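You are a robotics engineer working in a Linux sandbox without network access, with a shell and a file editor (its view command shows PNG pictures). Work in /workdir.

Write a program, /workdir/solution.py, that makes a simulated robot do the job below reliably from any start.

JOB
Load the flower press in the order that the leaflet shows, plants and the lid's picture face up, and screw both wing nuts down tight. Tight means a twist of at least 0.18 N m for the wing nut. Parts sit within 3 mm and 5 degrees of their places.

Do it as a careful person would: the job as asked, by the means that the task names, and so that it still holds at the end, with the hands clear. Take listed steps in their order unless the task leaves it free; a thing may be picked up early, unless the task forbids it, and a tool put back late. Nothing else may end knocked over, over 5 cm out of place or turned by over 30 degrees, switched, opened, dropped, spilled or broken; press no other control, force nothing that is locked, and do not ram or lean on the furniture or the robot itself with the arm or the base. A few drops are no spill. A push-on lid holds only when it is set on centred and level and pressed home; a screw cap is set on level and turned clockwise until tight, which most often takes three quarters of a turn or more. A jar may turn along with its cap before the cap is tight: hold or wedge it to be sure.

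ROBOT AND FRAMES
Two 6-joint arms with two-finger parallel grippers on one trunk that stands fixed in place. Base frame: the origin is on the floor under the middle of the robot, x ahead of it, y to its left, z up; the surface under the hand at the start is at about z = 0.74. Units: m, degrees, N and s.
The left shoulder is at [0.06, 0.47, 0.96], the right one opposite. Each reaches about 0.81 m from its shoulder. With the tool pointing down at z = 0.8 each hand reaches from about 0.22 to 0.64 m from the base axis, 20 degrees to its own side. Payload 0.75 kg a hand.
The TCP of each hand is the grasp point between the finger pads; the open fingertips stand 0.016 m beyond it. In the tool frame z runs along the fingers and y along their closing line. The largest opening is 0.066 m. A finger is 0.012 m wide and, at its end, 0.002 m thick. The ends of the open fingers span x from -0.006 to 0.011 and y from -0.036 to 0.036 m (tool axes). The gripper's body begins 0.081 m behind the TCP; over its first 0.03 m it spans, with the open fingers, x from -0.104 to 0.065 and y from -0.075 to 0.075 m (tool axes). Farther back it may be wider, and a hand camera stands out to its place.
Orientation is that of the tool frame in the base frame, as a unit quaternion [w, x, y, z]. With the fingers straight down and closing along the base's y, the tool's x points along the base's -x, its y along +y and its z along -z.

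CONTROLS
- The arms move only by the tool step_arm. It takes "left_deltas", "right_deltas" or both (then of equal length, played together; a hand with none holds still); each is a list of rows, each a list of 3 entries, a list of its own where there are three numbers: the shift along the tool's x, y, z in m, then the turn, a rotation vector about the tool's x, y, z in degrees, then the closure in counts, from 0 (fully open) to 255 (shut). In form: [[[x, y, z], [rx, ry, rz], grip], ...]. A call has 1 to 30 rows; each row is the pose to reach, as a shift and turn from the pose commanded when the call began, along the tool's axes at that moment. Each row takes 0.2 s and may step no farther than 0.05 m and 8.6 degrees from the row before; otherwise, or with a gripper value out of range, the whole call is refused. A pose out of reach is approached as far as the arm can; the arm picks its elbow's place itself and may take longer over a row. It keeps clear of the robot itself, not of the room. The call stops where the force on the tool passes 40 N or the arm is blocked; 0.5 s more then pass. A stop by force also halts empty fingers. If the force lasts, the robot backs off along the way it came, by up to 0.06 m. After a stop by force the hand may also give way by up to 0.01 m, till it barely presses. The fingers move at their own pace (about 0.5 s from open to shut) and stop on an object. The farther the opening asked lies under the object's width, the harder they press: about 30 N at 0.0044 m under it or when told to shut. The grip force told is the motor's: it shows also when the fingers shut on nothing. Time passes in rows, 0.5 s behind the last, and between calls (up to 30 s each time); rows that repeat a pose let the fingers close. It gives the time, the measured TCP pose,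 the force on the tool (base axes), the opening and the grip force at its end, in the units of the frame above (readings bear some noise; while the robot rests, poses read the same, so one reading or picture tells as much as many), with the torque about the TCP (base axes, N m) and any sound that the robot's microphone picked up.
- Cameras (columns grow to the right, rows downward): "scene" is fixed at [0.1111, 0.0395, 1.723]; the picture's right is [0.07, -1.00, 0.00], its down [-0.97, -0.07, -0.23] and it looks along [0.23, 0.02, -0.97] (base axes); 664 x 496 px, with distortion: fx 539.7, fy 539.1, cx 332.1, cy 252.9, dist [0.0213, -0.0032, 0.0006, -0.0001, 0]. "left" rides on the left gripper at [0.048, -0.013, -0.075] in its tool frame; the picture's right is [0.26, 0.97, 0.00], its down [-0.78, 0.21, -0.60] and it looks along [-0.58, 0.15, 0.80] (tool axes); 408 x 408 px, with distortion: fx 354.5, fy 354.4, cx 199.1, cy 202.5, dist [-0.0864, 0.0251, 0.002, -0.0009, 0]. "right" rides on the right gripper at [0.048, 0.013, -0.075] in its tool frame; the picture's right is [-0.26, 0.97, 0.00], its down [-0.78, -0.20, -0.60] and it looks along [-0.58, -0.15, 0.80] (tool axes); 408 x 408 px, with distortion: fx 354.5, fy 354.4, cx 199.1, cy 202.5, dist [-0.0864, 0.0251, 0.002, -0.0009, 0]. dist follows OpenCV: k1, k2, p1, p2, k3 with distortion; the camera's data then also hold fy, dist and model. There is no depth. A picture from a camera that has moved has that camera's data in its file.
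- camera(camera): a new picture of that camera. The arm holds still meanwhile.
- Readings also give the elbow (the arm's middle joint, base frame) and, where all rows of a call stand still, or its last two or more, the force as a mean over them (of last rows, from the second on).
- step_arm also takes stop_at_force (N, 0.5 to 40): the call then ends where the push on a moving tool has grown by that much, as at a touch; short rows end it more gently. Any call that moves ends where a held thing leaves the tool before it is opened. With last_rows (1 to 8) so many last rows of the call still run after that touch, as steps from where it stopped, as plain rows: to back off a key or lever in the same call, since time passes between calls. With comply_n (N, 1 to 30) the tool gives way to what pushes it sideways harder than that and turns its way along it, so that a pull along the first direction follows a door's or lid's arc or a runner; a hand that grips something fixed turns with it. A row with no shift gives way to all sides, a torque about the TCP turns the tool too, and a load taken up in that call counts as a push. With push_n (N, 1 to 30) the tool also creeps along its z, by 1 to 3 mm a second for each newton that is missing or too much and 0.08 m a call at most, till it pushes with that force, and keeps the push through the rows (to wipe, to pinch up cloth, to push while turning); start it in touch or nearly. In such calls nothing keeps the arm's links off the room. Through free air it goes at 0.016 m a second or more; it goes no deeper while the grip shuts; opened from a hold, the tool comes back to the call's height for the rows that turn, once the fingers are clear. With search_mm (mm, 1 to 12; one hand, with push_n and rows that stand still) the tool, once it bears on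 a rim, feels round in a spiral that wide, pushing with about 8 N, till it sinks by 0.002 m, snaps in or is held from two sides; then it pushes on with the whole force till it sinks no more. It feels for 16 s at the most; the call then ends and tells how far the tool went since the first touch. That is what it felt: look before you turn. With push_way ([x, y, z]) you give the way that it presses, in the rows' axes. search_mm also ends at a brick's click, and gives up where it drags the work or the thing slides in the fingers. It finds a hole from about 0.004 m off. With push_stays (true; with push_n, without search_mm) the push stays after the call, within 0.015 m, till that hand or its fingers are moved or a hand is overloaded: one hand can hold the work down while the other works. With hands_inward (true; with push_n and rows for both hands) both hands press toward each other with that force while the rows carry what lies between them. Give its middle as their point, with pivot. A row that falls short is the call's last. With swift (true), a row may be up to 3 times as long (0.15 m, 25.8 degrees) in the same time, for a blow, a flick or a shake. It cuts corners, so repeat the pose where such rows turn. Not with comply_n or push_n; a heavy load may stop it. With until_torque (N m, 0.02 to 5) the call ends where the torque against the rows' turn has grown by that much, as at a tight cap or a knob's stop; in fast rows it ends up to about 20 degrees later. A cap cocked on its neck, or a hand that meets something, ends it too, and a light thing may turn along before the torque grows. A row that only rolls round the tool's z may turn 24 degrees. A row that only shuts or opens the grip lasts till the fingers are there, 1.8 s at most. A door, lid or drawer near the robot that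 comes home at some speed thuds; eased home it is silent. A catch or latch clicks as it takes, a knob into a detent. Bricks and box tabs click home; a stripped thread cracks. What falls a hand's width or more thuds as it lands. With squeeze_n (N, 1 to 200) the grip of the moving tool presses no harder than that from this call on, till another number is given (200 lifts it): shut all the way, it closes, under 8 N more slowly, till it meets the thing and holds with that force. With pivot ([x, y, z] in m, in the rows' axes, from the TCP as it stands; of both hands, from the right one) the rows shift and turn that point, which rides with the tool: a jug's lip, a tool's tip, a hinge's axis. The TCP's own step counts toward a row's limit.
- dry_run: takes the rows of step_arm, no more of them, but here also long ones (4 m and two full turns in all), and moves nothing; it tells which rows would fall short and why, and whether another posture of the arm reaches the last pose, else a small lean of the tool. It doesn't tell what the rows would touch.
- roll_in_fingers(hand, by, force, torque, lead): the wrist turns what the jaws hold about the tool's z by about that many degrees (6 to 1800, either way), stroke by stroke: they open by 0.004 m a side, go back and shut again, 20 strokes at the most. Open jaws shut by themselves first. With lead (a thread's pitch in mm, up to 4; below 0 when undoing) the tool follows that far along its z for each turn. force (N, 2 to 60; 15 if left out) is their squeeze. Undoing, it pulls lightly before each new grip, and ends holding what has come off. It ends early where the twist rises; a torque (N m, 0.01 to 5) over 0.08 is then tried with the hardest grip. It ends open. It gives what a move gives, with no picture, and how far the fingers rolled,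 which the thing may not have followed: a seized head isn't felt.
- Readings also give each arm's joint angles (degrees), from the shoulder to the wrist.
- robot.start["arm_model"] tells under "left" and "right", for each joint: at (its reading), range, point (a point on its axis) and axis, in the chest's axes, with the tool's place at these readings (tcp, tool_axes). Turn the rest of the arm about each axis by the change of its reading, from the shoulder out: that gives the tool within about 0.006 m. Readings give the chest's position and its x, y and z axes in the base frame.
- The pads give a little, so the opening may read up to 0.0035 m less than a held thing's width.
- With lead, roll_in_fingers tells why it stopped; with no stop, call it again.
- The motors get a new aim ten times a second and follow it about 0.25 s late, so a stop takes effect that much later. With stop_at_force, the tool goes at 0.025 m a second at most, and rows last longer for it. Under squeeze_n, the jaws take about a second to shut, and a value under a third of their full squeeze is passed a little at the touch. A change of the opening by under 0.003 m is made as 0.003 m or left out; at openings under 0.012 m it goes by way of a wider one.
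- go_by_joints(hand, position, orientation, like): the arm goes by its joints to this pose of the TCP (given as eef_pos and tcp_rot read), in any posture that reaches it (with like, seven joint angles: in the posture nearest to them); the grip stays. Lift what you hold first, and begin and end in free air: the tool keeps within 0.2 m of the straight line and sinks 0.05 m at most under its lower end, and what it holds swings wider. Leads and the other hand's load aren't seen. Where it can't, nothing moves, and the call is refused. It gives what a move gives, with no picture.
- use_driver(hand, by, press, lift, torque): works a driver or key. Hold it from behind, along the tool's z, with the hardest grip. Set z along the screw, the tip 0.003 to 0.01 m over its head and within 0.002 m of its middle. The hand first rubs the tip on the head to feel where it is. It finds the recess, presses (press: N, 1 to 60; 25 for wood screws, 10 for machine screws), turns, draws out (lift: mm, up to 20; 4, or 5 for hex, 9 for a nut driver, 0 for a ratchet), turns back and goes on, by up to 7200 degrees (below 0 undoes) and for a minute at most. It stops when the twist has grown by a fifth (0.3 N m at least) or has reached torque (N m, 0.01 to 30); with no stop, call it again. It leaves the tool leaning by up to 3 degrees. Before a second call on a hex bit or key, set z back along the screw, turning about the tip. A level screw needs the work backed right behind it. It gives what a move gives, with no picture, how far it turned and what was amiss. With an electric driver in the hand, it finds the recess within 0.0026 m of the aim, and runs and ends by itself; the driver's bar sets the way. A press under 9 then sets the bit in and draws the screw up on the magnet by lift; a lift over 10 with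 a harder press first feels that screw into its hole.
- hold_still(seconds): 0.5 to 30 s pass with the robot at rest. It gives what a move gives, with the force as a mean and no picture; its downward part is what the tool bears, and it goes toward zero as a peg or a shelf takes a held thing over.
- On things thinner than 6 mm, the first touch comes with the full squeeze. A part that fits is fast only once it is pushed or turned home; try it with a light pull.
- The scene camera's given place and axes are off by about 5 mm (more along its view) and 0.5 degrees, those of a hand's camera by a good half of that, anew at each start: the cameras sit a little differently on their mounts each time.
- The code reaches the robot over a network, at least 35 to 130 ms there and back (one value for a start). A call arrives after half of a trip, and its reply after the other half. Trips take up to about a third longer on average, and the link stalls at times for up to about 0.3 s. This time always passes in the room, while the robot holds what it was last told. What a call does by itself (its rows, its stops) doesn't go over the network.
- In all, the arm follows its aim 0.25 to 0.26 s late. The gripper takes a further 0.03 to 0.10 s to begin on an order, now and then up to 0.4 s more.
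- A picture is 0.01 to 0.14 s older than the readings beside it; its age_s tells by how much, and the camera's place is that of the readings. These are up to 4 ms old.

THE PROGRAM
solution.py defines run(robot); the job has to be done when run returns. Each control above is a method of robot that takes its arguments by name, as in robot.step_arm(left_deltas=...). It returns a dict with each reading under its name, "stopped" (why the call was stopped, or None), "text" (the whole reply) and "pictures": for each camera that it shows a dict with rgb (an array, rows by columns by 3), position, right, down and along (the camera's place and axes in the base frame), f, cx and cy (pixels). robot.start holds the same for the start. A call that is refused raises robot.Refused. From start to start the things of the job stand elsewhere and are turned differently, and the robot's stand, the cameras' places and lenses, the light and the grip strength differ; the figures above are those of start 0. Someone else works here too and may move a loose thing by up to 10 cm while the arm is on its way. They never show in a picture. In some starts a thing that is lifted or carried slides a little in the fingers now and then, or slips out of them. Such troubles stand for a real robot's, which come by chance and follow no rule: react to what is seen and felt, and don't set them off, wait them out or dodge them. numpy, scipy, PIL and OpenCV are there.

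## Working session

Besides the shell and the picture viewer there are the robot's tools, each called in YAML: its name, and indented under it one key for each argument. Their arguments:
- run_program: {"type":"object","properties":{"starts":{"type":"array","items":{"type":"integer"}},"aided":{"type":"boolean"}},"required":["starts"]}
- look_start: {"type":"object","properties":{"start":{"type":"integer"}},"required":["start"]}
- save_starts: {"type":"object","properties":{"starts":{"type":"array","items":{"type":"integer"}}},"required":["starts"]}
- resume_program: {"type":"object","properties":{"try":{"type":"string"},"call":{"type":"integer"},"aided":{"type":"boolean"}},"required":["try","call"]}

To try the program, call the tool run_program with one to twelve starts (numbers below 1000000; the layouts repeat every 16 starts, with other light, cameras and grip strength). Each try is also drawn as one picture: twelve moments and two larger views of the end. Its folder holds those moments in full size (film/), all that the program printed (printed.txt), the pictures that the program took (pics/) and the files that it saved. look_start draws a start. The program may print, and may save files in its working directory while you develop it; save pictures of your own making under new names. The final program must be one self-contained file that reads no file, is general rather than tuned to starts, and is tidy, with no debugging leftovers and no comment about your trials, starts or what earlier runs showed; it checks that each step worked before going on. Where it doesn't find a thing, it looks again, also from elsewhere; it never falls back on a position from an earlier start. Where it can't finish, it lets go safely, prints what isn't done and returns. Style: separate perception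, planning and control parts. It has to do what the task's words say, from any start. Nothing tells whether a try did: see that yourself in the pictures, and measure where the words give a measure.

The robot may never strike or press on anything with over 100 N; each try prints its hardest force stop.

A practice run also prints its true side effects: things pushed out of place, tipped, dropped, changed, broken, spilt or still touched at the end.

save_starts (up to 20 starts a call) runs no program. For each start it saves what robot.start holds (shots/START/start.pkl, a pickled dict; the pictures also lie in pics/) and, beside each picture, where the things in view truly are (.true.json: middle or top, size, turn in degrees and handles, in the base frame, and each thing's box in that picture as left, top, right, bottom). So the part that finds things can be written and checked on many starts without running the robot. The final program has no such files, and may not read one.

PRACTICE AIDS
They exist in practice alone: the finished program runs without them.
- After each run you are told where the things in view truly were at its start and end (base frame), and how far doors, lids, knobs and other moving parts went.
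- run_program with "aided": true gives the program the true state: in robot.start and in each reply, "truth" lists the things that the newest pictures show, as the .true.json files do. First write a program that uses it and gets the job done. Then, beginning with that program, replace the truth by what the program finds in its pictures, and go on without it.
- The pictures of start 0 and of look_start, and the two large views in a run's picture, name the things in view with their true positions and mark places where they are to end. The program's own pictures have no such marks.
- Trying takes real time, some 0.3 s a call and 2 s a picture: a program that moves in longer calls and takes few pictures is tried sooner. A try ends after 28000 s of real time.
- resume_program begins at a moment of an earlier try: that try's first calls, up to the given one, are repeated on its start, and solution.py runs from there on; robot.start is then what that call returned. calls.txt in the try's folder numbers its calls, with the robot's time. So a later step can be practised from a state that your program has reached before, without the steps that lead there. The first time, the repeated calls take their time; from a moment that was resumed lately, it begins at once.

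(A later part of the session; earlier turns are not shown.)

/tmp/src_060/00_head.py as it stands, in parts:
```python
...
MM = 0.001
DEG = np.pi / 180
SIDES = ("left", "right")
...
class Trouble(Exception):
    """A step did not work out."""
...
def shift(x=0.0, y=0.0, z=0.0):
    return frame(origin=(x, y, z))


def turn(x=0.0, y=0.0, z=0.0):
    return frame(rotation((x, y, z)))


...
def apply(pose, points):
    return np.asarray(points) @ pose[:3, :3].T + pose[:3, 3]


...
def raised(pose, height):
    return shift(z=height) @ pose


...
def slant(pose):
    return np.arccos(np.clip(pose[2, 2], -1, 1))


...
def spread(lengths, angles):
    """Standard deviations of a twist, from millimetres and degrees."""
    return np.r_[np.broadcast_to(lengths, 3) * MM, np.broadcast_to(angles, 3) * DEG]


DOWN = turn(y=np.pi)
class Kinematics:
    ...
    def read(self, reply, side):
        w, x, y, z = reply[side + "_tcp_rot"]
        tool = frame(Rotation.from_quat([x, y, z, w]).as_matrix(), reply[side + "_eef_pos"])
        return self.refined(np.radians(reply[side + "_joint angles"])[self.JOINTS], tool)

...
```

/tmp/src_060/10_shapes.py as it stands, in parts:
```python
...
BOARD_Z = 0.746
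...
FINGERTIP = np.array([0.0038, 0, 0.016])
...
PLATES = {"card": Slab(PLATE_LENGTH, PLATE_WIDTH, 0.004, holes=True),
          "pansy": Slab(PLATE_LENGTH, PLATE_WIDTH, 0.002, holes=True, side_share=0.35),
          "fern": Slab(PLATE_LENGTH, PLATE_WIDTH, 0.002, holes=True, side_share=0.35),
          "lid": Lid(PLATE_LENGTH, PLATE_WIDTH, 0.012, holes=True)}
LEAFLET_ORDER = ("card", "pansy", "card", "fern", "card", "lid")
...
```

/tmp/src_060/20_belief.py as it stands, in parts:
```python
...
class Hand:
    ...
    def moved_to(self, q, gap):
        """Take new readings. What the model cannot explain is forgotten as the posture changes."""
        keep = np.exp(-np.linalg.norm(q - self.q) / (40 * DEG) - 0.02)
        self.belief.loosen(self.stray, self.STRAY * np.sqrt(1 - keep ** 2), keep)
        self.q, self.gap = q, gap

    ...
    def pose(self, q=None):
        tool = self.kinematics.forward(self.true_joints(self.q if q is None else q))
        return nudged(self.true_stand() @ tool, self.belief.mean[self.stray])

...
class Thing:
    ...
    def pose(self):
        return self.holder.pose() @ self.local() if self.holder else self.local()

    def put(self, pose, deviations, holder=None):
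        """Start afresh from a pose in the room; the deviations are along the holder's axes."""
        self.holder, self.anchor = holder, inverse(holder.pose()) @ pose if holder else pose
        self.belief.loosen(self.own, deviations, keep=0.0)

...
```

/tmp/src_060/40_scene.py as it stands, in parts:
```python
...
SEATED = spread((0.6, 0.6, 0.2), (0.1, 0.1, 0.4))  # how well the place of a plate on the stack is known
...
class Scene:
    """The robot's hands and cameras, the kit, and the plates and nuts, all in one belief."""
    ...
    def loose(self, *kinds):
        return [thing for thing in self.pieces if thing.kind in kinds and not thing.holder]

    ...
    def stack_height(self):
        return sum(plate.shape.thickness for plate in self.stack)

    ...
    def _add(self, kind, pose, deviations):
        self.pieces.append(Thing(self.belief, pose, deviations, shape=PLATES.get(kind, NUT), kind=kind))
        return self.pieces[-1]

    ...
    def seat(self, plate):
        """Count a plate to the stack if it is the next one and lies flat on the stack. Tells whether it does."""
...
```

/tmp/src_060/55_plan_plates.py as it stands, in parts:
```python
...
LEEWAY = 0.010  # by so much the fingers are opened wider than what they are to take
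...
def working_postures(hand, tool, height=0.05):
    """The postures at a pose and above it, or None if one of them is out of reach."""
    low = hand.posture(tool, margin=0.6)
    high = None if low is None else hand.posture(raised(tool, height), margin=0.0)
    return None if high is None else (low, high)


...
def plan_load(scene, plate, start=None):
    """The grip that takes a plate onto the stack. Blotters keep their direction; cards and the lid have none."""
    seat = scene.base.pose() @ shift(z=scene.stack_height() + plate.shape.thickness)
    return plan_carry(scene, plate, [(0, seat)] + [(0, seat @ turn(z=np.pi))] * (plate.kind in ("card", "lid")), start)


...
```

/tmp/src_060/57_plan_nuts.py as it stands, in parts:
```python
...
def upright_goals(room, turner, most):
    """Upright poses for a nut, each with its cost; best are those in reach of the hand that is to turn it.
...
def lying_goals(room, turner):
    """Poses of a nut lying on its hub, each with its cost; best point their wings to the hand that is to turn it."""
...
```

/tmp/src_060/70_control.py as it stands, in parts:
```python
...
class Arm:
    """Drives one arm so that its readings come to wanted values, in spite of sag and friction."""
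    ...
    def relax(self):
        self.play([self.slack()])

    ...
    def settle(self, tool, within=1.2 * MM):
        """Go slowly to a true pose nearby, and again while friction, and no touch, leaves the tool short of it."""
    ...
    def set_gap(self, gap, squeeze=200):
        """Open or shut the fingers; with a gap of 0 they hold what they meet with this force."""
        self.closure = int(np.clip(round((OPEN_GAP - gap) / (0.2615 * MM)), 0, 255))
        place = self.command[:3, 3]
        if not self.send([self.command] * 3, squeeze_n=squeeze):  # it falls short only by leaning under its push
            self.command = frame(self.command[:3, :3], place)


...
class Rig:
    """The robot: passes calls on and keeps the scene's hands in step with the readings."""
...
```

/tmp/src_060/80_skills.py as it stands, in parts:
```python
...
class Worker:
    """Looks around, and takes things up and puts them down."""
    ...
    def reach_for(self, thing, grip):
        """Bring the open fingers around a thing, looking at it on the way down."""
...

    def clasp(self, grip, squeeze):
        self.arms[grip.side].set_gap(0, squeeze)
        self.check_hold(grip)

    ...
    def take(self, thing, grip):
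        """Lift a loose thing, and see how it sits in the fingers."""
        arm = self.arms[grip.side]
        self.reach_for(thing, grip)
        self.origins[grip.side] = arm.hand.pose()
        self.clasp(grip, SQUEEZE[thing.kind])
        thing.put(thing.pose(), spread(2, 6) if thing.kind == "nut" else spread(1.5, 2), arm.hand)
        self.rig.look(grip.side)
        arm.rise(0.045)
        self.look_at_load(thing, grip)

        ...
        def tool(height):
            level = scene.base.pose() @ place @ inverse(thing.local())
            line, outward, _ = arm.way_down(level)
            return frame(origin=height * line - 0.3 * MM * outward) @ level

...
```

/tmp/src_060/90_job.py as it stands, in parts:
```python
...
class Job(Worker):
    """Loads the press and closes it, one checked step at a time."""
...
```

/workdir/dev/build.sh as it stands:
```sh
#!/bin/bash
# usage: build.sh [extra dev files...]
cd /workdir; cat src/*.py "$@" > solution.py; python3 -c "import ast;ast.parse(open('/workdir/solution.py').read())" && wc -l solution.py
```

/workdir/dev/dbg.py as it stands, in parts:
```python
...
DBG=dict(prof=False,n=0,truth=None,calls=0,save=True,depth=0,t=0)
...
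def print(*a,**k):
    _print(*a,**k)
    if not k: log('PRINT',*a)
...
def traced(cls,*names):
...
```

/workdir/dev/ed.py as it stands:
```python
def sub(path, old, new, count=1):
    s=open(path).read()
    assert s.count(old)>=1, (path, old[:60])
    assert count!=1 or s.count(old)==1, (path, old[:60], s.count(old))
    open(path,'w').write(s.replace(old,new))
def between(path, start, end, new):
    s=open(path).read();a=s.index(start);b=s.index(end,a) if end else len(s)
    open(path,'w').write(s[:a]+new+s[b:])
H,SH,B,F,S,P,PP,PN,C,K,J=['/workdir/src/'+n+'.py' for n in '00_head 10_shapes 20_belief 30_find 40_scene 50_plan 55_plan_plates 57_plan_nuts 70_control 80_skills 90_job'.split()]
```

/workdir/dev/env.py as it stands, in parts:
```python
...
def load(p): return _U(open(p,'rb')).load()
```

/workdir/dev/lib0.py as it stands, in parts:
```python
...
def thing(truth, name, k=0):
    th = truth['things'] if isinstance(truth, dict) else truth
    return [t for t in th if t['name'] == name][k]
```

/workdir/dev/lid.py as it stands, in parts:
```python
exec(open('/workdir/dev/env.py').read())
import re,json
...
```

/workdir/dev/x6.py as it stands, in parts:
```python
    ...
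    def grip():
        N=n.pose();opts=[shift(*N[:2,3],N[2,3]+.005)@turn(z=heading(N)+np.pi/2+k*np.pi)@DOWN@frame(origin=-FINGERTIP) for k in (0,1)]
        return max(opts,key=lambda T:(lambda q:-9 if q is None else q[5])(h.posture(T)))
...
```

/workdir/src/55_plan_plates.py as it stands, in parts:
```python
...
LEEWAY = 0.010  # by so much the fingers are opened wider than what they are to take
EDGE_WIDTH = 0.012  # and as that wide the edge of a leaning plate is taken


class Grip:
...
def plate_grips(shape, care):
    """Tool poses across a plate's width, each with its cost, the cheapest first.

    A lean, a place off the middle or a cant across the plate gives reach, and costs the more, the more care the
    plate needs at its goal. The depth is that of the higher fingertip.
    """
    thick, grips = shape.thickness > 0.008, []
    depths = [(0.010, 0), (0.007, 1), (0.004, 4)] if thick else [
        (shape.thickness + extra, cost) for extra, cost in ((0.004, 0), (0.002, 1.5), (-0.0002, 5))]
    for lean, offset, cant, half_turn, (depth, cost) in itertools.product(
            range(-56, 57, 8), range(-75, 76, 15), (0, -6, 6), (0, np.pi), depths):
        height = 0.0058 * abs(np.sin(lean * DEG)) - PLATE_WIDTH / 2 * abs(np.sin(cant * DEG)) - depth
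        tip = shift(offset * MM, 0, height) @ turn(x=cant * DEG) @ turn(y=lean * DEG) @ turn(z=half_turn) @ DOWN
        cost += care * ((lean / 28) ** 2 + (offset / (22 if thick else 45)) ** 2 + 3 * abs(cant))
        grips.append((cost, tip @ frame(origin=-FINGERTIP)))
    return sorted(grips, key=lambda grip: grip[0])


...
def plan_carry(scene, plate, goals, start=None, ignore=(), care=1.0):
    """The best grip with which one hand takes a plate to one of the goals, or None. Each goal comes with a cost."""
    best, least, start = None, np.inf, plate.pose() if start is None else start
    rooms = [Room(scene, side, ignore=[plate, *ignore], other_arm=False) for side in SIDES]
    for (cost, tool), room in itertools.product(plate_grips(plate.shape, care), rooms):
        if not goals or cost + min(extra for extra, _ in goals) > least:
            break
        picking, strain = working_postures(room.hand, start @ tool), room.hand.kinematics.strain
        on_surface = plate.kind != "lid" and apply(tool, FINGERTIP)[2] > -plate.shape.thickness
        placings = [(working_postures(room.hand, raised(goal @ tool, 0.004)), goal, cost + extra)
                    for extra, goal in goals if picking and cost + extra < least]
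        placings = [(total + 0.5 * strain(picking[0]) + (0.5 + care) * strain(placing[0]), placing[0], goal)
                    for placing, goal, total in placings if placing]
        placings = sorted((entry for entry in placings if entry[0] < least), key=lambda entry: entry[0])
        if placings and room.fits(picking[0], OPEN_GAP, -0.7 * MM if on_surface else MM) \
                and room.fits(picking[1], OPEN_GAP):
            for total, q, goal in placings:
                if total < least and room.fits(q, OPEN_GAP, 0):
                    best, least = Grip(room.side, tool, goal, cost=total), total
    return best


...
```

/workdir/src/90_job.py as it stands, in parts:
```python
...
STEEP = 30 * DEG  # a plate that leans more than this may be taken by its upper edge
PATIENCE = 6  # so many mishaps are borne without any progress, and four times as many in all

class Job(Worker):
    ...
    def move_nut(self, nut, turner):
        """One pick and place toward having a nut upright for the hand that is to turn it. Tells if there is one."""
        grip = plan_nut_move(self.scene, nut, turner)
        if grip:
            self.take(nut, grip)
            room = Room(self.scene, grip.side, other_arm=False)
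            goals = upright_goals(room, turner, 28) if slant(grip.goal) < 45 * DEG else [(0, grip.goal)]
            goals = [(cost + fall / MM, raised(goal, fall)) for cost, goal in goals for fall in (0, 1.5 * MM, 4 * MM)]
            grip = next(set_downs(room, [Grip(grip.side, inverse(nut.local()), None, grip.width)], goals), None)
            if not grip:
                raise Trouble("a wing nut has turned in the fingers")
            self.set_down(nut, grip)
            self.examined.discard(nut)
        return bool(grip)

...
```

View /workdir/view/m.png

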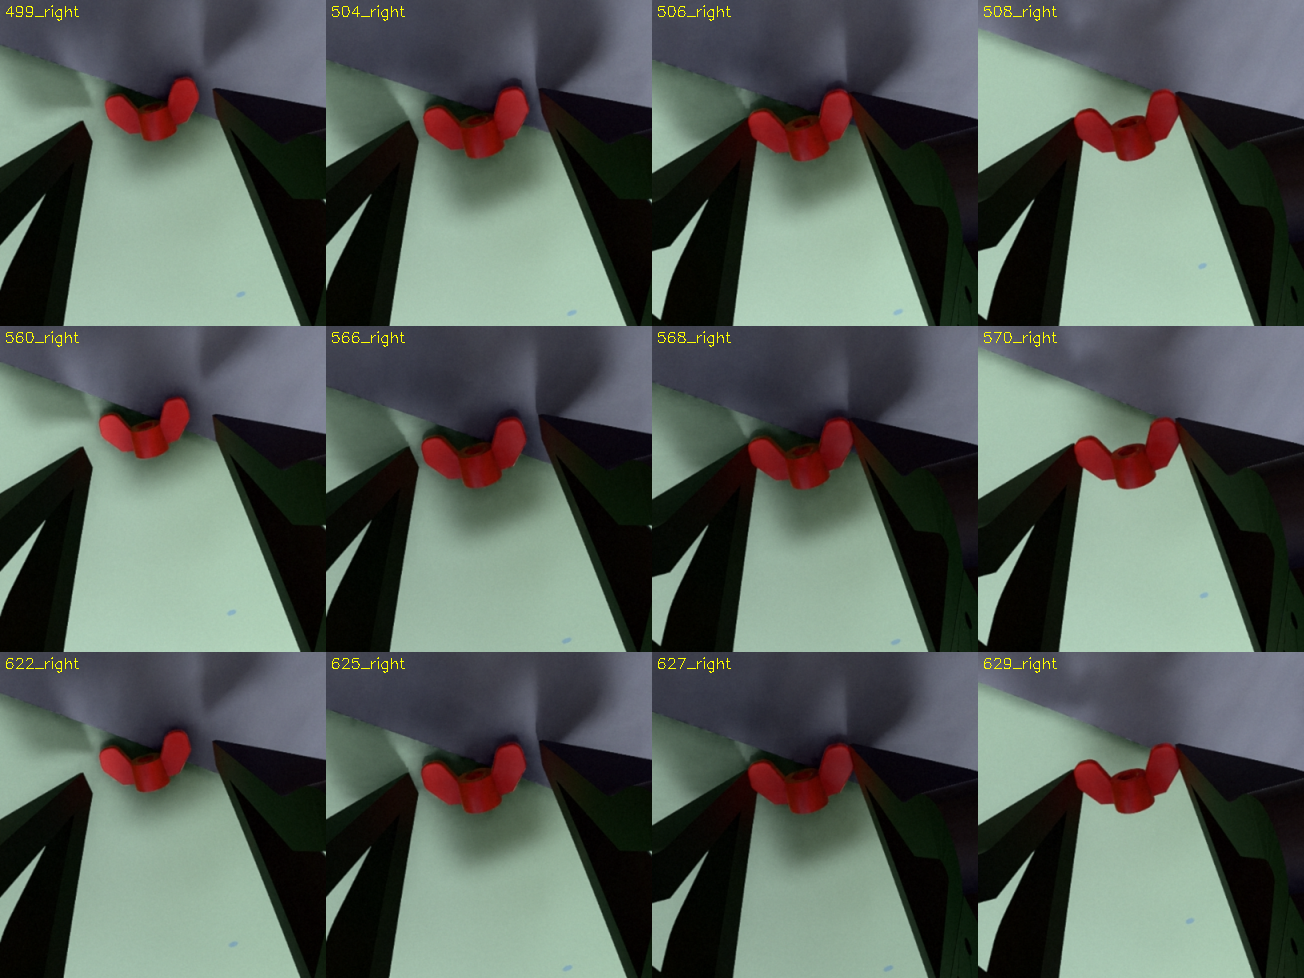

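```bash
cd /workdir && export OMP_NUM_THREADS=1 && cat > /tmp/e.py <<'E'
exec(open('/workdir/dev/ed.py').read())
sub(PP,'''        picking, strain = working_postures(room.hand, start @ tool), room.hand.kinematics.strain
        on_surface = plate.kind != "lid" and apply(tool, FINGERTIP)[2] > -plate.shape.thickness
''','''        on_surface = plate.kind != "lid" and apply(tool, FINGERTIP)[2] > -plate.shape.thickness
        landing = raised(start @ tool, on_surface * LEEWAY * abs(start[2, 1]))  # an open finger meets the floor early
        picking, strain = working_postures(room.hand, landing), room.hand.kinematics.strain
''')
sub(K,'''    def clasp(self, grip, squeeze):''','''    def close_in(self, plate, grip):
        """Narrow the fingers around a tilted plate and sink, so that the lower one comes down beside the edge."""
        arm = self.arms[grip.side]
        arm.set_gap(grip.width + 0.003)
        arm.settle(raised(plate.pose() @ grip.tool, -MM))
        arm.relax()

    def clasp(self, grip, squeeze):''')
sub(K,'''        self.reach_for(thing, grip)
        self.origins[grip.side] = arm.hand.pose()
''','''        self.reach_for(thing, grip)
        if thing.kind in PLATES and thing.kind != "lid" and abs(thing.pose()[2, 1]) > np.sin(8 * DEG):
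            self.close_in(thing, grip)
        self.origins[grip.side] = arm.hand.pose()
''')
sub(J,'''            goals = upright_goals(room, turner, 28) if slant(grip.goal) < 45 * DEG else [(0, grip.goal)]
''','''            goals = upright_goals(room, turner, 28) if slant(grip.goal) < 45 * DEG else [(0, grip.goal)]
            goals += [(cost + SECOND_BEST, goal) for cost, goal in lying_goals(room, turner)]
''')
sub(J,'''                raise Trouble("a wing nut has turned in the fingers")''','''                raise Trouble("there is no place for the wing nut as it sits in the fingers")''')
sub(J,'''PATIENCE = 6 ''','''SECOND_BEST = 20  # the cost of laying a nut down elsewhere than planned
PATIENCE = 12 ''')
E
python3 /tmp/e.py; sed -i 's/if thing.kind in PLATES and thing.kind != "lid" and abs/if thing.kind not in ("nut", "lid") and abs/' src/80_skills.py; awk 'length>120' src/*.py; grep -n "PATIENCE" src/*.py; sed -n '/^class Scene/,/def kit/p' src/40_scene.py; awk '$2>425 && $2<500' runs/060_start216/calls.txt | tr '\n' ';'; echo; awk '$2>930 && $2<1060' runs/060_start210/calls.txt | tr '\n' ';'
```

```text
src/90_job.py:18:PATIENCE = 12  # so many mishaps are borne without any progress, and four times as many in all
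src/90_job.py:48:        while len(mishaps) < 4 * PATIENCE and mishaps[-PATIENCE:] != [self.left_to_do()] * PATIENCE:
class Scene:
    """The robot's hands and cameras, the kit, and the plates and nuts, all in one belief."""

    def __init__(self, start):
        self.belief, self.rng = Belief(), np.random.default_rng(0)
        self.hands = {}
        self.cameras = {"scene": Thing(self.belief, picture_pose(start["pictures"]["scene"]), spread(8, 0.6))}
        for side in SIDES:
            kinematics = Kinematics(start["arm_model"][side], np.array(start["chest position"]))
            self.hands[side] = Hand(self.belief, kinematics, kinematics.read(start, side))
            self.cameras[side] = self._hand_camera(side, start)
        self.board, self.base, self.fixtures, self.pieces = None, None, [], []
        self.stack = []
        self.tight = {}  # for each tight nut, its heading on the press when it got so
        self.threaded = set()  # the bolts on which a nut has been seen to run

    def _hand_camera(self, side, start):
        """A hand's camera, placed in the tool frame by where it sees its own fingers."""
        camera = Thing(self.belief, CAMERA_MOUNTS[side], spread((2.2, 1.6, 4), 0.3))
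        fingers = Thing(self.belief, np.eye(4), shape=Fingers(side, start[side + "_finger_gap"]))
        fit = Fit(View(start["pictures"][side], camera), [fingers], list, (25, 15, 8, 4, 3, 2, 2))
        fit.keep() if fit.share()[0] > 0.4 else fit.undo()
        camera.holder = self.hands[side]
        return camera

    def kit(self):
192 431.0 s step_arm;193 433.9 s step_arm;194 437.6 s step_arm;195 438.7 s step_arm;196 438.8 s camera;197 438.8 s camera;198 441.0 s step_arm;199 441.0 s camera;200 442.8 s step_arm;201 443.9 s step_arm;202 444.9 s step_arm;203 444.9 s camera;204 447.2 s step_arm;205 447.2 s camera;206 449.6 s step_arm;207 449.6 s camera;208 453.4 s step_arm;209 455.5 s step_arm;210 458.1 s step_arm;211 460.9 s step_arm;212 462.0 s step_arm;213 464.1 s step_arm;214 465.7 s step_arm;215 466.8 s step_arm;216 469.0 s step_arm;217 470.1 s step_arm;218 475.6 s step_arm;219 477.1 s step_arm;220 478.7 s step_arm;221 478.7 s camera;222 484.9 s step_arm;223 486.9 s step_arm;224 486.9 s camera;225 490.6 s step_arm;226 490.6 s camera;227 493.2 s step_arm;228 493.3 s camera;229 499.5 s step_arm;
416 939.8 s step_arm;417 945.2 s step_arm;418 950.8 s step_arm;419 952.9 s step_arm;420 954.1 s step_arm;421 954.2 s camera;422 954.2 s camera;423 956.3 s step_arm;424 956.3 s camera;425 958.2 s step_arm;426 959.5 s step_arm;427 960.5 s step_arm;428 961.5 s step_arm;429 962.4 s step_arm;430 962.5 s camera;431 964.4 s step_arm;432 964.5 s camera;433 966.7 s step_arm;434 966.7 s camera;435 974.4 s step_arm;436 979.1 s step_arm;437 979.2 s camera;438 981.3 s step_arm;439 982.7 s step_arm;440 984.1 s step_arm;441 986.2 s step_arm;442 987.6 s step_arm;443 993.5 s step_arm;444 995.8 s step_arm;445 995.9 s camera;446 1001.3 s step_arm;447 1001.4 s camera;448 1003.0 s camera;449 1027.5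 s step_arm;450 1029.2 s step_arm;451 1034.7 s step_arm;452 1036.3 s step_arm;453 1037.7 s step_arm;454 1037.7 s camera;455 1037.8 s camera;456 1039.5 s step_arm;457 1039.5 s camera;458 1041.0 s step_arm;459 1042.2 s step_arm;460 1043.2 s step_arm;461 1044.2 s step_arm;462 1044.2 s camera;463 1046.5 s step_arm;464 1046.6 s camera;465 1048.7 s step_arm;466 1048.8 s camera;467 1050.1 s step_arm;468 1052.2 s step_arm;469 1053.4 s step_arm;470 1055.6 s step_arm;471 1057.2 s step_arm;
```

save_starts:
  starts: [210,216]

```text
shots/210: start.pkl, pics/000_scene.true.json, pics/000_right.true.json, pics/000_left.true.json
shots/216: start.pkl, pics/000_scene.true.json, pics/000_right.true.json, pics/000_left.true.json
```

```bash
cd /workdir && export OMP_NUM_THREADS=1 && cat > dev/r.py <<'E'
def _fresh(self,robot):
    self.robot,self.reply=robot,robot.start
    self.scene=Scene(pickle.load(open('/workdir/shots/%d/start.pkl'%SHOT,'rb')))
    for side,hand in self.scene.hands.items(): hand.moved_to(hand.kinematics.read(self.reply,side),self.reply[side+'_finger_gap'])
    self.arms={side:Arm(self,side) for side in SIDES}
Rig.__init__=_fresh
traced(Worker,'close_in')
_todo=Job.left_to_do
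def _until(self):
    if DBG['calls']>MOST or (self.scene.board and DONE(self.scene)): return []
    return _todo(self)
Job.left_to_do=_until
SHOT,MOST,DONE=216,260,lambda scene:len(scene.stack)>=4
E
dev/build.sh dev/dbg.py dev/r.py; cat > /tmp/g.py <<'E'
exec(open('/workdir/dev/env.py').read())
for f in sorted(glob.glob('/workdir/runs/058_start184/s0*.pkl')):
    scene=load(f)[0]
    if len(scene.stack)==3: break
print(f,[(p.kind,(p.pose()[:3,3]*1000).round()) for p in scene.pieces])
fern=scene.loose('fern')[0]
for dz in (-1.5,0,1):
  for x in (0.038,0,-0.05):
    fern.put(scene.base.pose()@shift(x,-0.052,0.0002+dz*MM)@turn(x=22*DEG)@shift(z=0.001),spread(1,1))
    t=time.time();g=plan_load(scene,fern)
    print(dz,x,'lowest %.1f'%((apply(fern.pose(),fern.shape.rim)[:,2].min()-BOARD_Z)/MM),g and (g.side,round(g.cost,1),apply(g.tool,FINGERTIP)/MM,round(slant(g.tool@DOWN)/DEG)),'%.0fs'%(time.time()-t),flush=True)
E
timeout 120 python3 /tmp/g.py
```

```text
3019 solution.py
/workdir/runs/058_start184/s0172.pkl [('card', array([511.,  99., 762.])), ('lid', array([ 471., -187.,  752.])), ('card', array([511.,  99., 768.])), ('card', array([591., 217., 759.])), ('fern', array([420., -13., 757.])), ('pansy', array([511.,  98., 764.])), ('nut', array([469., 243., 758.])), ('nut', array([ 518., -147.,  750.]))]
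-1.5 0.038 lowest -0.6 ('left', np.float64(6.3), array([ 0.  ,  0.  , -0.99]), 8) 2s
-1.5 0 lowest -0.6 ('left', np.float64(6.4), array([ 0.  ,  0.  , -0.99]), 8) 1s
-1.5 -0.05 lowest -0.6 ('left', np.float64(6.6), array([ 0. ,  0. , -1.8]), 0) 1s
0 0.038 lowest 0.9 ('left', np.float64(5.8), array([ 0.  ,  0.  , -0.27]), 40) 1s
0 0 lowest 0.9 ('left', np.float64(5.7), array([ 0.  ,  0.  , -0.27]), 40) 1s
0 -0.05 lowest 0.9 ('left', np.float64(5.8), array([15.  ,  0.  , -0.27]), 40) 1s
1 0.038 lowest 1.9 ('left', np.float64(5.8), array([ 0.  ,  0.  , -0.27]), 40) 1s
1 0 lowest 1.9 ('left', np.float64(5.7), array([ 0.  ,  0.  , -0.27]), 40) 1s
1 -0.05 lowest 1.9 ('left', np.float64(5.8), array([15.  ,  0.  , -0.27]), 40) 1s
```

```bash
cd /workdir && export OMP_NUM_THREADS=1 && cat > /tmp/e.py <<'E'
exec(open('/workdir/dev/ed.py').read())
sub(PP,'''        on_surface = plate.kind != "lid" and apply(tool, FINGERTIP)[2] > -plate.shape.thickness
''','''        depth = TIP_CORNER * abs(tool[2, 0]) - apply(tool, FINGERTIP)[2]
        on_surface = plate.kind != "lid" and depth < plate.shape.thickness
''')
sub(PP,'''height = 0.0058 * abs(''','''height = TIP_CORNER * abs(''')
sub(PP,'''EDGE_WIDTH = 0.012  # and as that wide the edge of a leaning plate is taken
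''','''EDGE_WIDTH = 0.012  # and as that wide the edge of a leaning plate is taken
TIP_CORNER = 0.0058  # how far the corners of a fingertip stand from its middle
''')
E
python3 /tmp/e.py; awk 'length>120' src/*.py; timeout 120 python3 /tmp/g.py | tail -9; dev/build.sh dev/dbg.py dev/r.py
```

```text
-1.5 0.038 lowest -0.6 ('left', np.float64(6.3), array([ 0.  ,  0.  , -0.99]), 8) 2s
-1.5 0 lowest -0.6 ('left', np.float64(6.4), array([ 0.  ,  0.  , -0.99]), 8) 1s
-1.5 -0.05 lowest -0.6 ('left', np.float64(6.6), array([ 0. ,  0. , -1.8]), 0) 1s
0 0.038 lowest 0.9 ('left', np.float64(6.3), array([ 0.  ,  0.  , -0.99]), 8) 1s
0 0 lowest 0.9 ('left', np.float64(6.4), array([ 0.  ,  0.  , -0.99]), 8) 1s
0 -0.05 lowest 0.9 ('left', np.float64(6.6), array([ 0. ,  0. , -1.8]), 0) 1s
1 0.038 lowest 1.9 ('left', np.float64(6.3), array([ 0.  ,  0.  , -0.99]), 8) 1s
1 0 lowest 1.9 ('left', np.float64(6.4), array([ 0.  ,  0.  , -0.99]), 8) 1s
1 -0.05 lowest 1.9 ('left', np.float64(6.6), array([ 0. ,  0. , -1.8]), 0) 1s
3021 solution.py
```

resume_program:
  try: "060_start216"
  call: 220
  aided: true

```text
start 216: the program ran to its end; ended at 1283 s after 305 calls; force stops 0; side effects: none; picture: runs/062_start216/film.png
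truly, at the start (base frame, m): flower press base middle [0.501, 0.112, 0.769], turned -90.0 degrees; corrugated card middle [0.327, 0.229, 0.757], turned -89.0 degrees; pansy blotter middle [0.325, -0.002, 0.765], turned -91.0 degrees; corrugated card middle [0.415, 0.228, 0.757], turned -92.0 degrees; fern blotter middle [0.414, -0.003, 0.765], turned -89.0 degrees; corrugated card middle [0.587, 0.227, 0.757], turned -89.0 degrees; flower press lid middle [0.372, -0.108, 0.756], turned 29.0 degrees; wing nut middle [0.473, 0.252, 0.753], turned 78.0 degrees; wing nut middle [0.509, -0.127, 0.747], turned -146.0 degrees; flower press board middle [0.451, 0.113, 0.747], turned -90.0 degrees
truly, at the end (base frame, m): flower press base middle [0.512, 0.11, 0.769], turned -93.0 degrees; corrugated card middle [0.513, 0.108, 0.785], turned -92.0 degrees; pansy blotter middle [0.512, 0.108, 0.782], turned -92.0 degrees; corrugated card middle [0.512, 0.108, 0.779], turned -92.0 degrees; fern blotter middle [0.457, 0.068, 0.754], turned -90.0 degrees; corrugated card middle [0.587, 0.227, 0.757], turned -89.0 degrees; flower press lid middle [0.467, -0.176, 0.746], turned -1.0 degrees; wing nut middle [0.473, 0.252, 0.753], turned 78.0 degrees; wing nut middle [0.509, -0.127, 0.747], turned -146.0 degrees
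Trying again, as the base is not where it was
Trying again, as the base is not where it was
Trying again, as the base is not where it was
While clearing the hands: the left arm was stopped in row 12 (left hand): the held thing left the tool; the commanded pose is now the measured one
Trying again, as the left hand does not hold what it should
Trying again, as the card is not where it was
Trying again, as the press is not to be seen
The press is loaded and both wing nuts are tight.
calls 305 robot s 1283 real s 860 cpu 309
```

```bash
cd /workdir && cut -c1-190 runs/062_start216/log.txt | grep -v -E "pic cand|  aim" | awk '!/ pic / || /fern|FAILED/' | head -150
```

```text
   0    0  SURVEY
  14  512    pic right FAILED
  20  532    FIND_PRESS 
  20  532    -> False
  20  532    FIND_PRESS 
  20  532    -> True
  20  532  => base@[512 106 758] t0 lid@[ 473 -178  752] t0 card@[591 225 759] t0 card@[514 105 769] t3 fern@[460  68 760] t24 nut@[469 252 757] t116 nut@[ 522 -138  750] t98
  20  532    vs lid[ 6 -2  0] y0 t0/0 card[ 4 -2  0] y0 t0/0 card[ 6 -2  1] y-0 t3/0 fern[ 5 -2  1] y-0 t24/24 nut[ 4 -2  0] y-1 t116/118 nut[ 6 -3  2] y8 t98/96
  20  532  LOAD grip(left w56 lean8 x-60 c2.8)->[512 106 762] t0 lean8 card@[514 105 769] t3
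  20  532    TAKE card@[514 105 769] t3 grip(left w56 lean8 x-60 c2.8)->[512 106 762] t0 lean8
  25  569      pic left 0.89 564 | lid 144/164 card 36/36 card 91/105 fern 92/92 nut 62/86
  25  569      pic scene 0.95 672 | base 24/24 lid 146/160 card 45/50 fern 98/98
  25  569        vs card[0 0 0] y-0 t0/0
  27  571      pic left 0.87 426 | lid 97/136 card 19/19 card 96/106 fern 85/86
  27  571        vs card[0 0 0] y-0 t0/0
  30  574      pic left 0.91 309 | lid 17/19 card 92/106 fern 77/79
  32  576      pic left 0.87 251 | lid 17/17 card 85/100 fern 52/58
  34  579        vs card[0 1 0] y1 t1/1
  34  579    HOLD_OVER_BOLTS card@[514 106 811] t1 grip(left w56 lean8 x-60 c2.8)->[512 106 762] t0 lean8 [ 0.  0. 38.] 
  36  579      pic right FAILED
  36  579      _SEARCH base@[513 106 758] t0 [512.1 105.8 758. ] 
  36  579        FIND_PRESS 
  36  579        -> False
  36  579      -> False
  36  579        vs base[0 0 0] y1 t0/0 card[0 0 0] y1 t1/1
  36  579      !! the base is not where it was
  36  579    !! the base is not where it was
  36  579  PRINT Trying again, as the base is not where it was
  36  579  RECOVER
  45  597  SURVEY
  67  655    FIND_PRESS 
  67  655    -> True
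  67  655  => base@[513 105 758] t0 lid@[ 474 -178  752] t0 card@[592 225 759] t0 card@[513 106 771] t4 fern@[461  67 756] t14 nut@[468 252 757] t112 nut@[ 521 -137  751] t95
  67  655    vs lid[1 1 0] y1 t0/0 card[-1  1  0] y0 t0/0 card[0 1 1] y0 t4/4 fern[0 0 1] y-0 t14/14 nut[-1  1  0] y1 t112/118 nut[0 1 3] y2 t95/96
  67  655  LOAD grip(left w56 lean8 x-60 c2.9)->[513 105 762] t0 lean8 card@[513 106 771] t4
  67  655    TAKE card@[513 106 771] t4 grip(left w56 lean8 x-60 c2.9)->[513 105 762] t0 lean8
  72  693      pic left 0.90 497 | lid 145/166 card 38/38 card 107/136 fern 70/70
  72  693      pic scene 0.93 758 | base 26/26 lid 146/160 card 79/86 fern 62/62 nut 75/103
  72  693        vs card[0 1 2] y0 t3/4
  74  695      pic left 0.88 427 | lid 113/141 card 20/20 card 126/141 fern 48/48
  74  695        vs card[0 1 2] y1 t3/4
  77  698      pic left 0.89 196 | lid 28/41 fern 40/40
  79  701      pic left 0.92 248 | card 121/132 fern 30/30
  81  704      pic left 0.93 414 | lid 114/129 card 31/31 card 129/132 fern 42/46
  81  704        vs card[0 1 0] y0 t4/4
  81  704    HOLD_OVER_BOLTS card@[512 105 813] t4 grip(left w56 lean8 x-60 c2.9)->[513 105 762] t0 lean8 [ 0.  0. 38.] 
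  83  704      pic left 0.93 415 | lid 114/129 card 31/31 card 128/132 fern 43/47
  83  704      pic right FAILED
  83  704      _SEARCH base@[513 105 758] t0 [513.3 105.3 758. ] 
  83  704        FIND_PRESS 
  83  704        -> False
  83  704      -> False
  83  704        vs base[0 0 0] y1 t0/0 card[0 1 0] y0 t4/4
  83  704      !! the base is not where it was
  83  704    !! the base is not where it was
  83  704  PRINT Trying again, as the base is not where it was
  83  704  RECOVER
  92  722  SURVEY
  99  741    pic left 0.87 634 | base 40/88 card 142/142 fern 90/103 nut 71/90
 101  744    pic left 0.91 936 | base 41/88 lid 181/184 card 141/142 fern 101/121 nut 72/89
 103  748    pic left 0.86 559 | base 40/88 card 125/125 fern 102/121 nut 55/77
 109  768    pic right 0.87 790 | base 78/87 lid 147/148 card 102/102 fern 88/125 nut 83/91 nut 84/107
 111  771    pic right 0.88 648 | base 64/88 card 141/142 fern 87/122 nut 82/90
 115  782    FIND_PRESS 
 115  782    -> True
 115  782  => base@[513 105 758] t0 lid@[ 474 -178  752] t0 card@[592 225 759] t0 card@[512 105 771] t3 fern@[461  67 756] t13 nut@[469 251 757] t113 nut@[ 519 -138  750] t86
 115  782    vs lid[1 1 0] y1 t0/0 card[-1  1  0] y0 t0/0 card[0 1 1] y1 t3/4 fern[1 0 1] y1 t13/14 nut[-1  0  0] y-1 t113/118 nut[-1  0  4] y-4 t86/96
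 115  782  LOAD grip(left w56 lean0 x-60 c2.9)->[513 105 762] t0 lean0 card@[512 105 771] t3
 115  782    TAKE card@[512 105 771] t3 grip(left w56 lean0 x-60 c2.9)->[513 105 762] t0 lean0
 120  820      pic left 0.87 456 | base 30/35 lid 48/48 card 30/30 card 110/142 fern 50/50 nut 58/82
 120  820      pic scene 0.92 726 | base 17/17 lid 147/160 card 25/25 card 71/74 fern 61/61 nut 75/105
 120  820        vs card[0 1 2] y1 t3/4
 122  822      pic left 0.88 275 | card 20/20 card 105/141 fern 38/38
 122  822        vs card[0 1 2] y1 t3/4
 128  828      pic left 0.82 179 | card 101/140 fern 28/28
 130  830      pic left 0.84 174 | card 98/132 fern 30/30
 132  833      pic left 0.96 351 | lid 48/48 card 25/25 card 128/133 fern 43/43 nut 10/15
 132  833        vs card[0 1 0] y0 t3/3
 132  833    HOLD_OVER_BOLTS card@[514 105 816] t3 grip(left w56 lean0 x-60 c2.9)->[513 105 762] t0 lean0 [ 0.  0. 38.] 
 134  833      pic left 0.95 348 | lid 46/48 card 25/25 card 127/133 fern 43/43 nut 11/15
 134  833      pic right FAILED
 134  833      _SEARCH base@[513 105 758] t0 [513.  105.2 758. ] 
 134  833        FIND_PRESS 
 134  833        -> False
 134  833      -> False
 134  833        vs base[0 1 0] y-0 t0/0 card[0 1 0] y0 t3/3
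 134  833      !! the base is not where it was
 134  833    !! the base is not where it was
 134  833  PRINT Trying again, as the base is not where it was
 134  833  RECOVER
 137  842    TEXT stopped in row 12 (left hand): the held thing left the tool; the commanded pose is now the measured one
 137  842    PRINT While clearing the hands: the left arm was stopped in row 12 (left hand): the held thing left the tool; the commanded pose is now the measured one
 143  851  SURVEY
 165  909    FIND_PRESS 
 165  909    -> False
 165  909    FIND_PRESS 
 165  909    -> True
 165  909  => base@[515 105 758] t0 lid@[ 474 -178  752] t0 card@[592 225 759] t0 card@[515 103 787] t12 fern@[462  68 759] t4 card@[514 103 782] t17 nut@[468 251 756] t108 nut@[ 521 -138  7
 165  909    vs lid[1 1 0] y1 t0/0 card[-1  1  0] y1 t0/0 card[0 1 0] y1 t12/11 fern[0 1 0] y1 t4/4 card[-1  0  1] y0 t17/11 nut[-2  0  0] y2 t108/118 nut[0 0 3] y1 t92/96
 165  909  PUT_ASIDE card@[515 103 787] t12 7.585057254159413
 165  909  LOAD grip(left w56 lean24 x30 c7.6)->[515 105 762] t0 lean24 card@[515 103 787] t12
 165  909    TAKE card@[515 103 787] t12 grip(left w56 lean24 x30 c7.6)->[515 105 762] t0 lean24
 170  948      pic left 0.91 374 | lid 144/147 card 40/48 fern 37/37 nut 73/93
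 170  948      pic scene 0.89 603 | lid 145/160 card 55/55 fern 75/81 nut 72/105
 170  948        vs card[0 1 0] y1 t11/11
 172  950      pic left 0.91 359 | lid 147/147 card 41/49 fern 32/32 nut 65/90
 172  950        vs card[0 1 0] y1 t11/11
 178  956      pic left 0.90 341 | lid 140/146 card 50/53 fern 26/26 nut 62/90
 179  962      !! the left hand does not hold what it should
 179  962    !! the left hand does not hold what it should
 179  962  PRINT Trying again, as the left hand does not hold what it should
 179  962  RECOVER
 185  971  SURVEY
 189  980    pic scene 0.92 1037 | base 46/46 lid 146/160 card 114/114 card 67/70 fern 102/107 nut 85/100 nut 71/105
 192  988    pic left 0.94 806 | base 38/38 card 128/128 card 88/95 fern 130/138 nut 88/101
 194  993    pic left 0.92 1016 | base 42/42 lid 179/184 card 85/85 card 78/95 fern 133/140 nut 70/100 nut 81/103
 196  996    pic left 0.90 599 | base 34/35 lid 30/31 card 70/89 fern 128/138 nut 18/20 nut 83/103
 201 1013    pic right 0.93 796 | base 28/28 lid 134/134 card 118/120 card 92/95 fern 117/120 nut 77/88
 203 1017    pic right 0.94 562 | card 133/133 card 79/80 fern 79/83 nut 72/92
 205 1021    pic right 0.93 574 | card 108/111 card 85/95 fern 90/94 nut 63/85
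 207 1029    FIND_PRESS 
 207 1029    -> True
 207 1029  => base@[514 105 758] t0 lid@[ 474 -178  752] t0 card@[592 225 759] t0 card@[515 103 787] t11 fern@[462  68 759] t3 nut@[468 251 757] t113 nut@[ 521 -138  750] t93
 207 1029    vs lid[1 0 0] y1 t0/0 card[-1  1  0] y1 t0/0 card[0 1 0] y1 t11/11 fern[0 1 0] y1 t3/4 nut[-2  0  0] y3 t113/118 nut[0 0 3] y1 t93/96
 207 1029  LOAD grip(left w56 lean8 x-60 c2.9)->[514 105 762] t0 lean8 card@[515 103 787] t11
 207 1029    TAKE card@[515 103 787] t11 grip(left w56 lean8 x-60 c2.9)->[514 105 762] t0 lean8
 212 1064      pic left 0.92 520 | lid 74/75 card 49/49 card 132/142 fern 64/64 nut 70/89
 212 1064      pic scene 0.91 718 | lid 145/160 card 31/31 card 64/66 fern 97/104 nut 72/105
 212 1064        vs card[0 1 0] y1 t12/11
 214 1066      pic left 0.95 361 | card 29/29 card 136/142 fern 58/58 nut 18/27
 214 1066        vs card[0 1 0] y1 t12/11
 218 1070      pic left 0.96 269 | card 20/20 card 131/142 fern 38/38
 220 1072      pic left 0.94 235 | card 22/22 card 118/132 fern 36/36
 222 1075      pic left 0.92 437 | lid 51/51 card 35/35 card 118/132 fern 41/41 nut 74/89
 222 1075        vs card[0 0 0] y1 t11/11
 222 1075    HOLD_OVER_BOLTS card@[515 101 832] t11 grip(left w56 lean8 x-60 c2.9)->[514 105 762] t0 lean8 [ 0. -0. 38.] 
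 227 1086      pic left 0.95 411 | lid 116/128 card 30/30 card 126/132 fern 34/34
 227 1086      pic right 0.93 678 | base 81/84 card 39/43 card 100/107 fern 141/141 nut 67/83
 227 1086        vs base[0 0 0] y0 t0/0 card[0 0 0] y0 t0/0
 234 1099      _SEARCH card@[512 106 800] t0 [512.4 106.3 799.8] 
 234 1099      -> True
 234 1099        vs card[-3  2  2] y1 t8/8
 234 1099      miss [ -1.8  -1.8   5.8  -7.1   1.1 -16.6] 9.75
 241 1114        vs card[-4  0 14] y1 t1/11
 241 1114      miss [-0.3  0.1  1.4 -1.  -0.2  0.9] 1.41
 246 1122        vs card[-4  0 13] y0 t1/11
 246 1122      miss [ 0.7  0.5  0.7 -0.8 -0.4  0.3] 1.38
 246 1122    AT [-0.9 -0.4  4.2 -0.9 -2.1  3.8]
 249 1125    _SEARCH card@[516 103 793] t2 [515.3 103.7 793. ] 
 249 1125    -> False
```

```bash
cd /workdir && export OMP_NUM_THREADS=1 && cat >> dev/r.py <<'E'
STACKED=3;MOST=120
_kit=Worker.find_kit
def _kit2(self):
    _kit(self);scene=self.scene
    for kind in LEAFLET_ORDER[:STACKED]:
        plate=scene._add(kind,scene.base.pose()@shift(z=scene.stack_height()+PLATES[kind].thickness),SEATED);assert scene.seat(plate)
Worker.find_kit=_kit2
E
dev/build.sh dev/dbg.py dev/r.py; grep -n "def _add" -A6 src/40_scene.py; grep -n "def find_kit" -A22 src/40_scene.py; grep -n "def find_plates" -A24 src/40_scene.py
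```

```text
3028 solution.py
143:    def _add(self, kind, pose, deviations):
144-        self.pieces.append(Thing(self.belief, pose, deviations, shape=PLATES.get(kind, NUT), kind=kind))
145-        return self.pieces[-1]
146-
147-    def _fit_to(self, sights, things):
148-        """Fit the outlines of some slabs to sights. Gives the share of them that was found, the ends counting half."""
149-        counts = np.array([[0, 1], [0, 1]])
119:    def find_kit(self, view):
120-        """Look anywhere for the board with the base on it. Tells whether it was found."""
121-        sights, area = [self.sight(view)], grid((0.1, 0.9), (-0.6, 0.7), 0.005, BASE_Z)
122-        pose = scan(sights, PATTERNS["kit"], area, np.arange(-135, -44, 3) * DEG, 1)[0]
123-        pose, match = seek(sights, PATTERNS["kit"], pose, spread((4, 4, 0), (0, 0, 1.5)), self.rng)
124-        if match < 0.35:
125-            return False
126-        doubt, on_board = spread((20, 20, 0), (0, 0, 3)), inverse(BOARD_PLACE)
127-        if self.board:
128-            self.board.put(pose @ BOARD_PLACE, doubt)
129-            return True
130-        self.board = Thing(self.belief, pose @ BOARD_PLACE, doubt, shape=BOARD, kind="board")
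131-        self.base = Thing(self.belief, on_board, spread((0.2, 0.2, 0.05), (0.02, 0.02, 0.1)), self.board, BASE, "base")
132-        self.fixtures = [self.board, self.base]
133-        self.fixtures += [Thing(self.belief, on_board @ place, None, self.board, REST, "rest") for place in REST_PLACES]
134-        Fit(sights[0].view, self.fixtures[:2], self.screens, (4, 3, 2))
135-        for thing in self.fixtures[:2]:
136-            thing.anchor, self.belief.mean[thing.own] = thing.local(), 0
137-        return True
138-
139-    def _area(self):
140-        middle = self.board.pose()[:2, 3]
141-        return grid(middle[0] + np.array([-0.3, 0.3]), middle[1] + np.array([-0.42, 0.42]), 0.004, REST_Z + 0.003)
192:    def find_plates(self, sights):
193-        """Find afresh the plates that are not yet counted to the stack; first the lid, which may cover others."""
194-        self.pieces = [thing for thing in self.pieces if thing in self.stack or thing.kind == "nut"]
195-        wanted = LEAFLET_ORDER[len(self.stack):]
196-        for kind in dict.fromkeys(reversed(wanted)):
197-            found = sorted(self._candidates(sights, kind, wanted.count(kind) + 1), key=lambda entry: -entry[0])
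198-            self.pieces += [plate for _, plate in found[:wanted.count(kind)]]
199-        if len(self.loose(wanted[0])) < wanted.count(wanted[0]):
200-            self._find_leaning(sights, wanted[0])
201-        self._fit_to(sights, self.loose(*PLATES))
202-        for plate in self.loose(*PLATES):
203-            self._settle(plate)
204-
205-    def _candidates(self, sights, kind, count):
206-        """Plates of a kind that both colours and edges speak for, each with its merit."""
207-        shape, guesses = PLATES[kind], []
208-        seat = self.base.pose() @ shift(z=self.stack_height() + shape.thickness)
209-        for pose in scan(sights, PATTERNS[kind], self._area(), np.arange(0, 360, 8) * DEG, count):
210-            over_press = np.linalg.norm((pose - seat)[:2, 3]) < 0.04
211-            pose[2, 3] = seat[2, 3] + 0.010 if over_press else REST_Z + shape.thickness
212-            pose, match = seek(sights, PATTERNS[kind], pose, spread((5, 5, 16 if over_press else 6), 5), self.rng)
213-            backward = kind != "fern" and pose[:3, 0] @ seat[:3, 0] < 0
214-            guesses.append((pose @ turn(z=np.pi * backward), spread(3, 3), match, over_press))
215-        if kind == LEAFLET_ORDER[len(self.stack)]:
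216-            guesses.append((seat, SEATED, rating(sights, PATTERNS[kind], seat[None])[0], True))
```

```bash
cd /workdir && cat dev/r.py && cat dev/build.sh && grep -n "close_in" -r src && ls runs | tail -5
```

```text
def _fresh(self,robot):
    self.robot,self.reply=robot,robot.start
    self.scene=Scene(pickle.load(open('/workdir/shots/%d/start.pkl'%SHOT,'rb')))
    for side,hand in self.scene.hands.items(): hand.moved_to(hand.kinematics.read(self.reply,side),self.reply[side+'_finger_gap'])
    self.arms={side:Arm(self,side) for side in SIDES}
Rig.__init__=_fresh
traced(Worker,'close_in')
_todo=Job.left_to_do
def _until(self):
    if DBG['calls']>MOST or (self.scene.board and DONE(self.scene)): return []
    return _todo(self)
Job.left_to_do=_until
SHOT,MOST,DONE=216,260,lambda scene:len(scene.stack)>=4
STACKED=3;MOST=120
_kit=Worker.find_kit
def _kit2(self):
    _kit(self);scene=self.scene
    for kind in LEAFLET_ORDER[:STACKED]:
        plate=scene._add(kind,scene.base.pose()@shift(z=scene.stack_height()+PLATES[kind].thickness),SEATED);assert scene.seat(plate)
Worker.find_kit=_kit2
#!/bin/bash
# usage: build.sh [extra dev files...]
cd /workdir; cat src/*.py "$@" > solution.py; python3 -c "import ast;ast.parse(open('/workdir/solution.py').read())" && wc -l solution.py
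src/80_skills.py:137:    def close_in(self, plate, grip):
src/80_skills.py:171:            self.close_in(thing, grip)
060_start216
060_start217
060_start218
060_start219
062_start216
```

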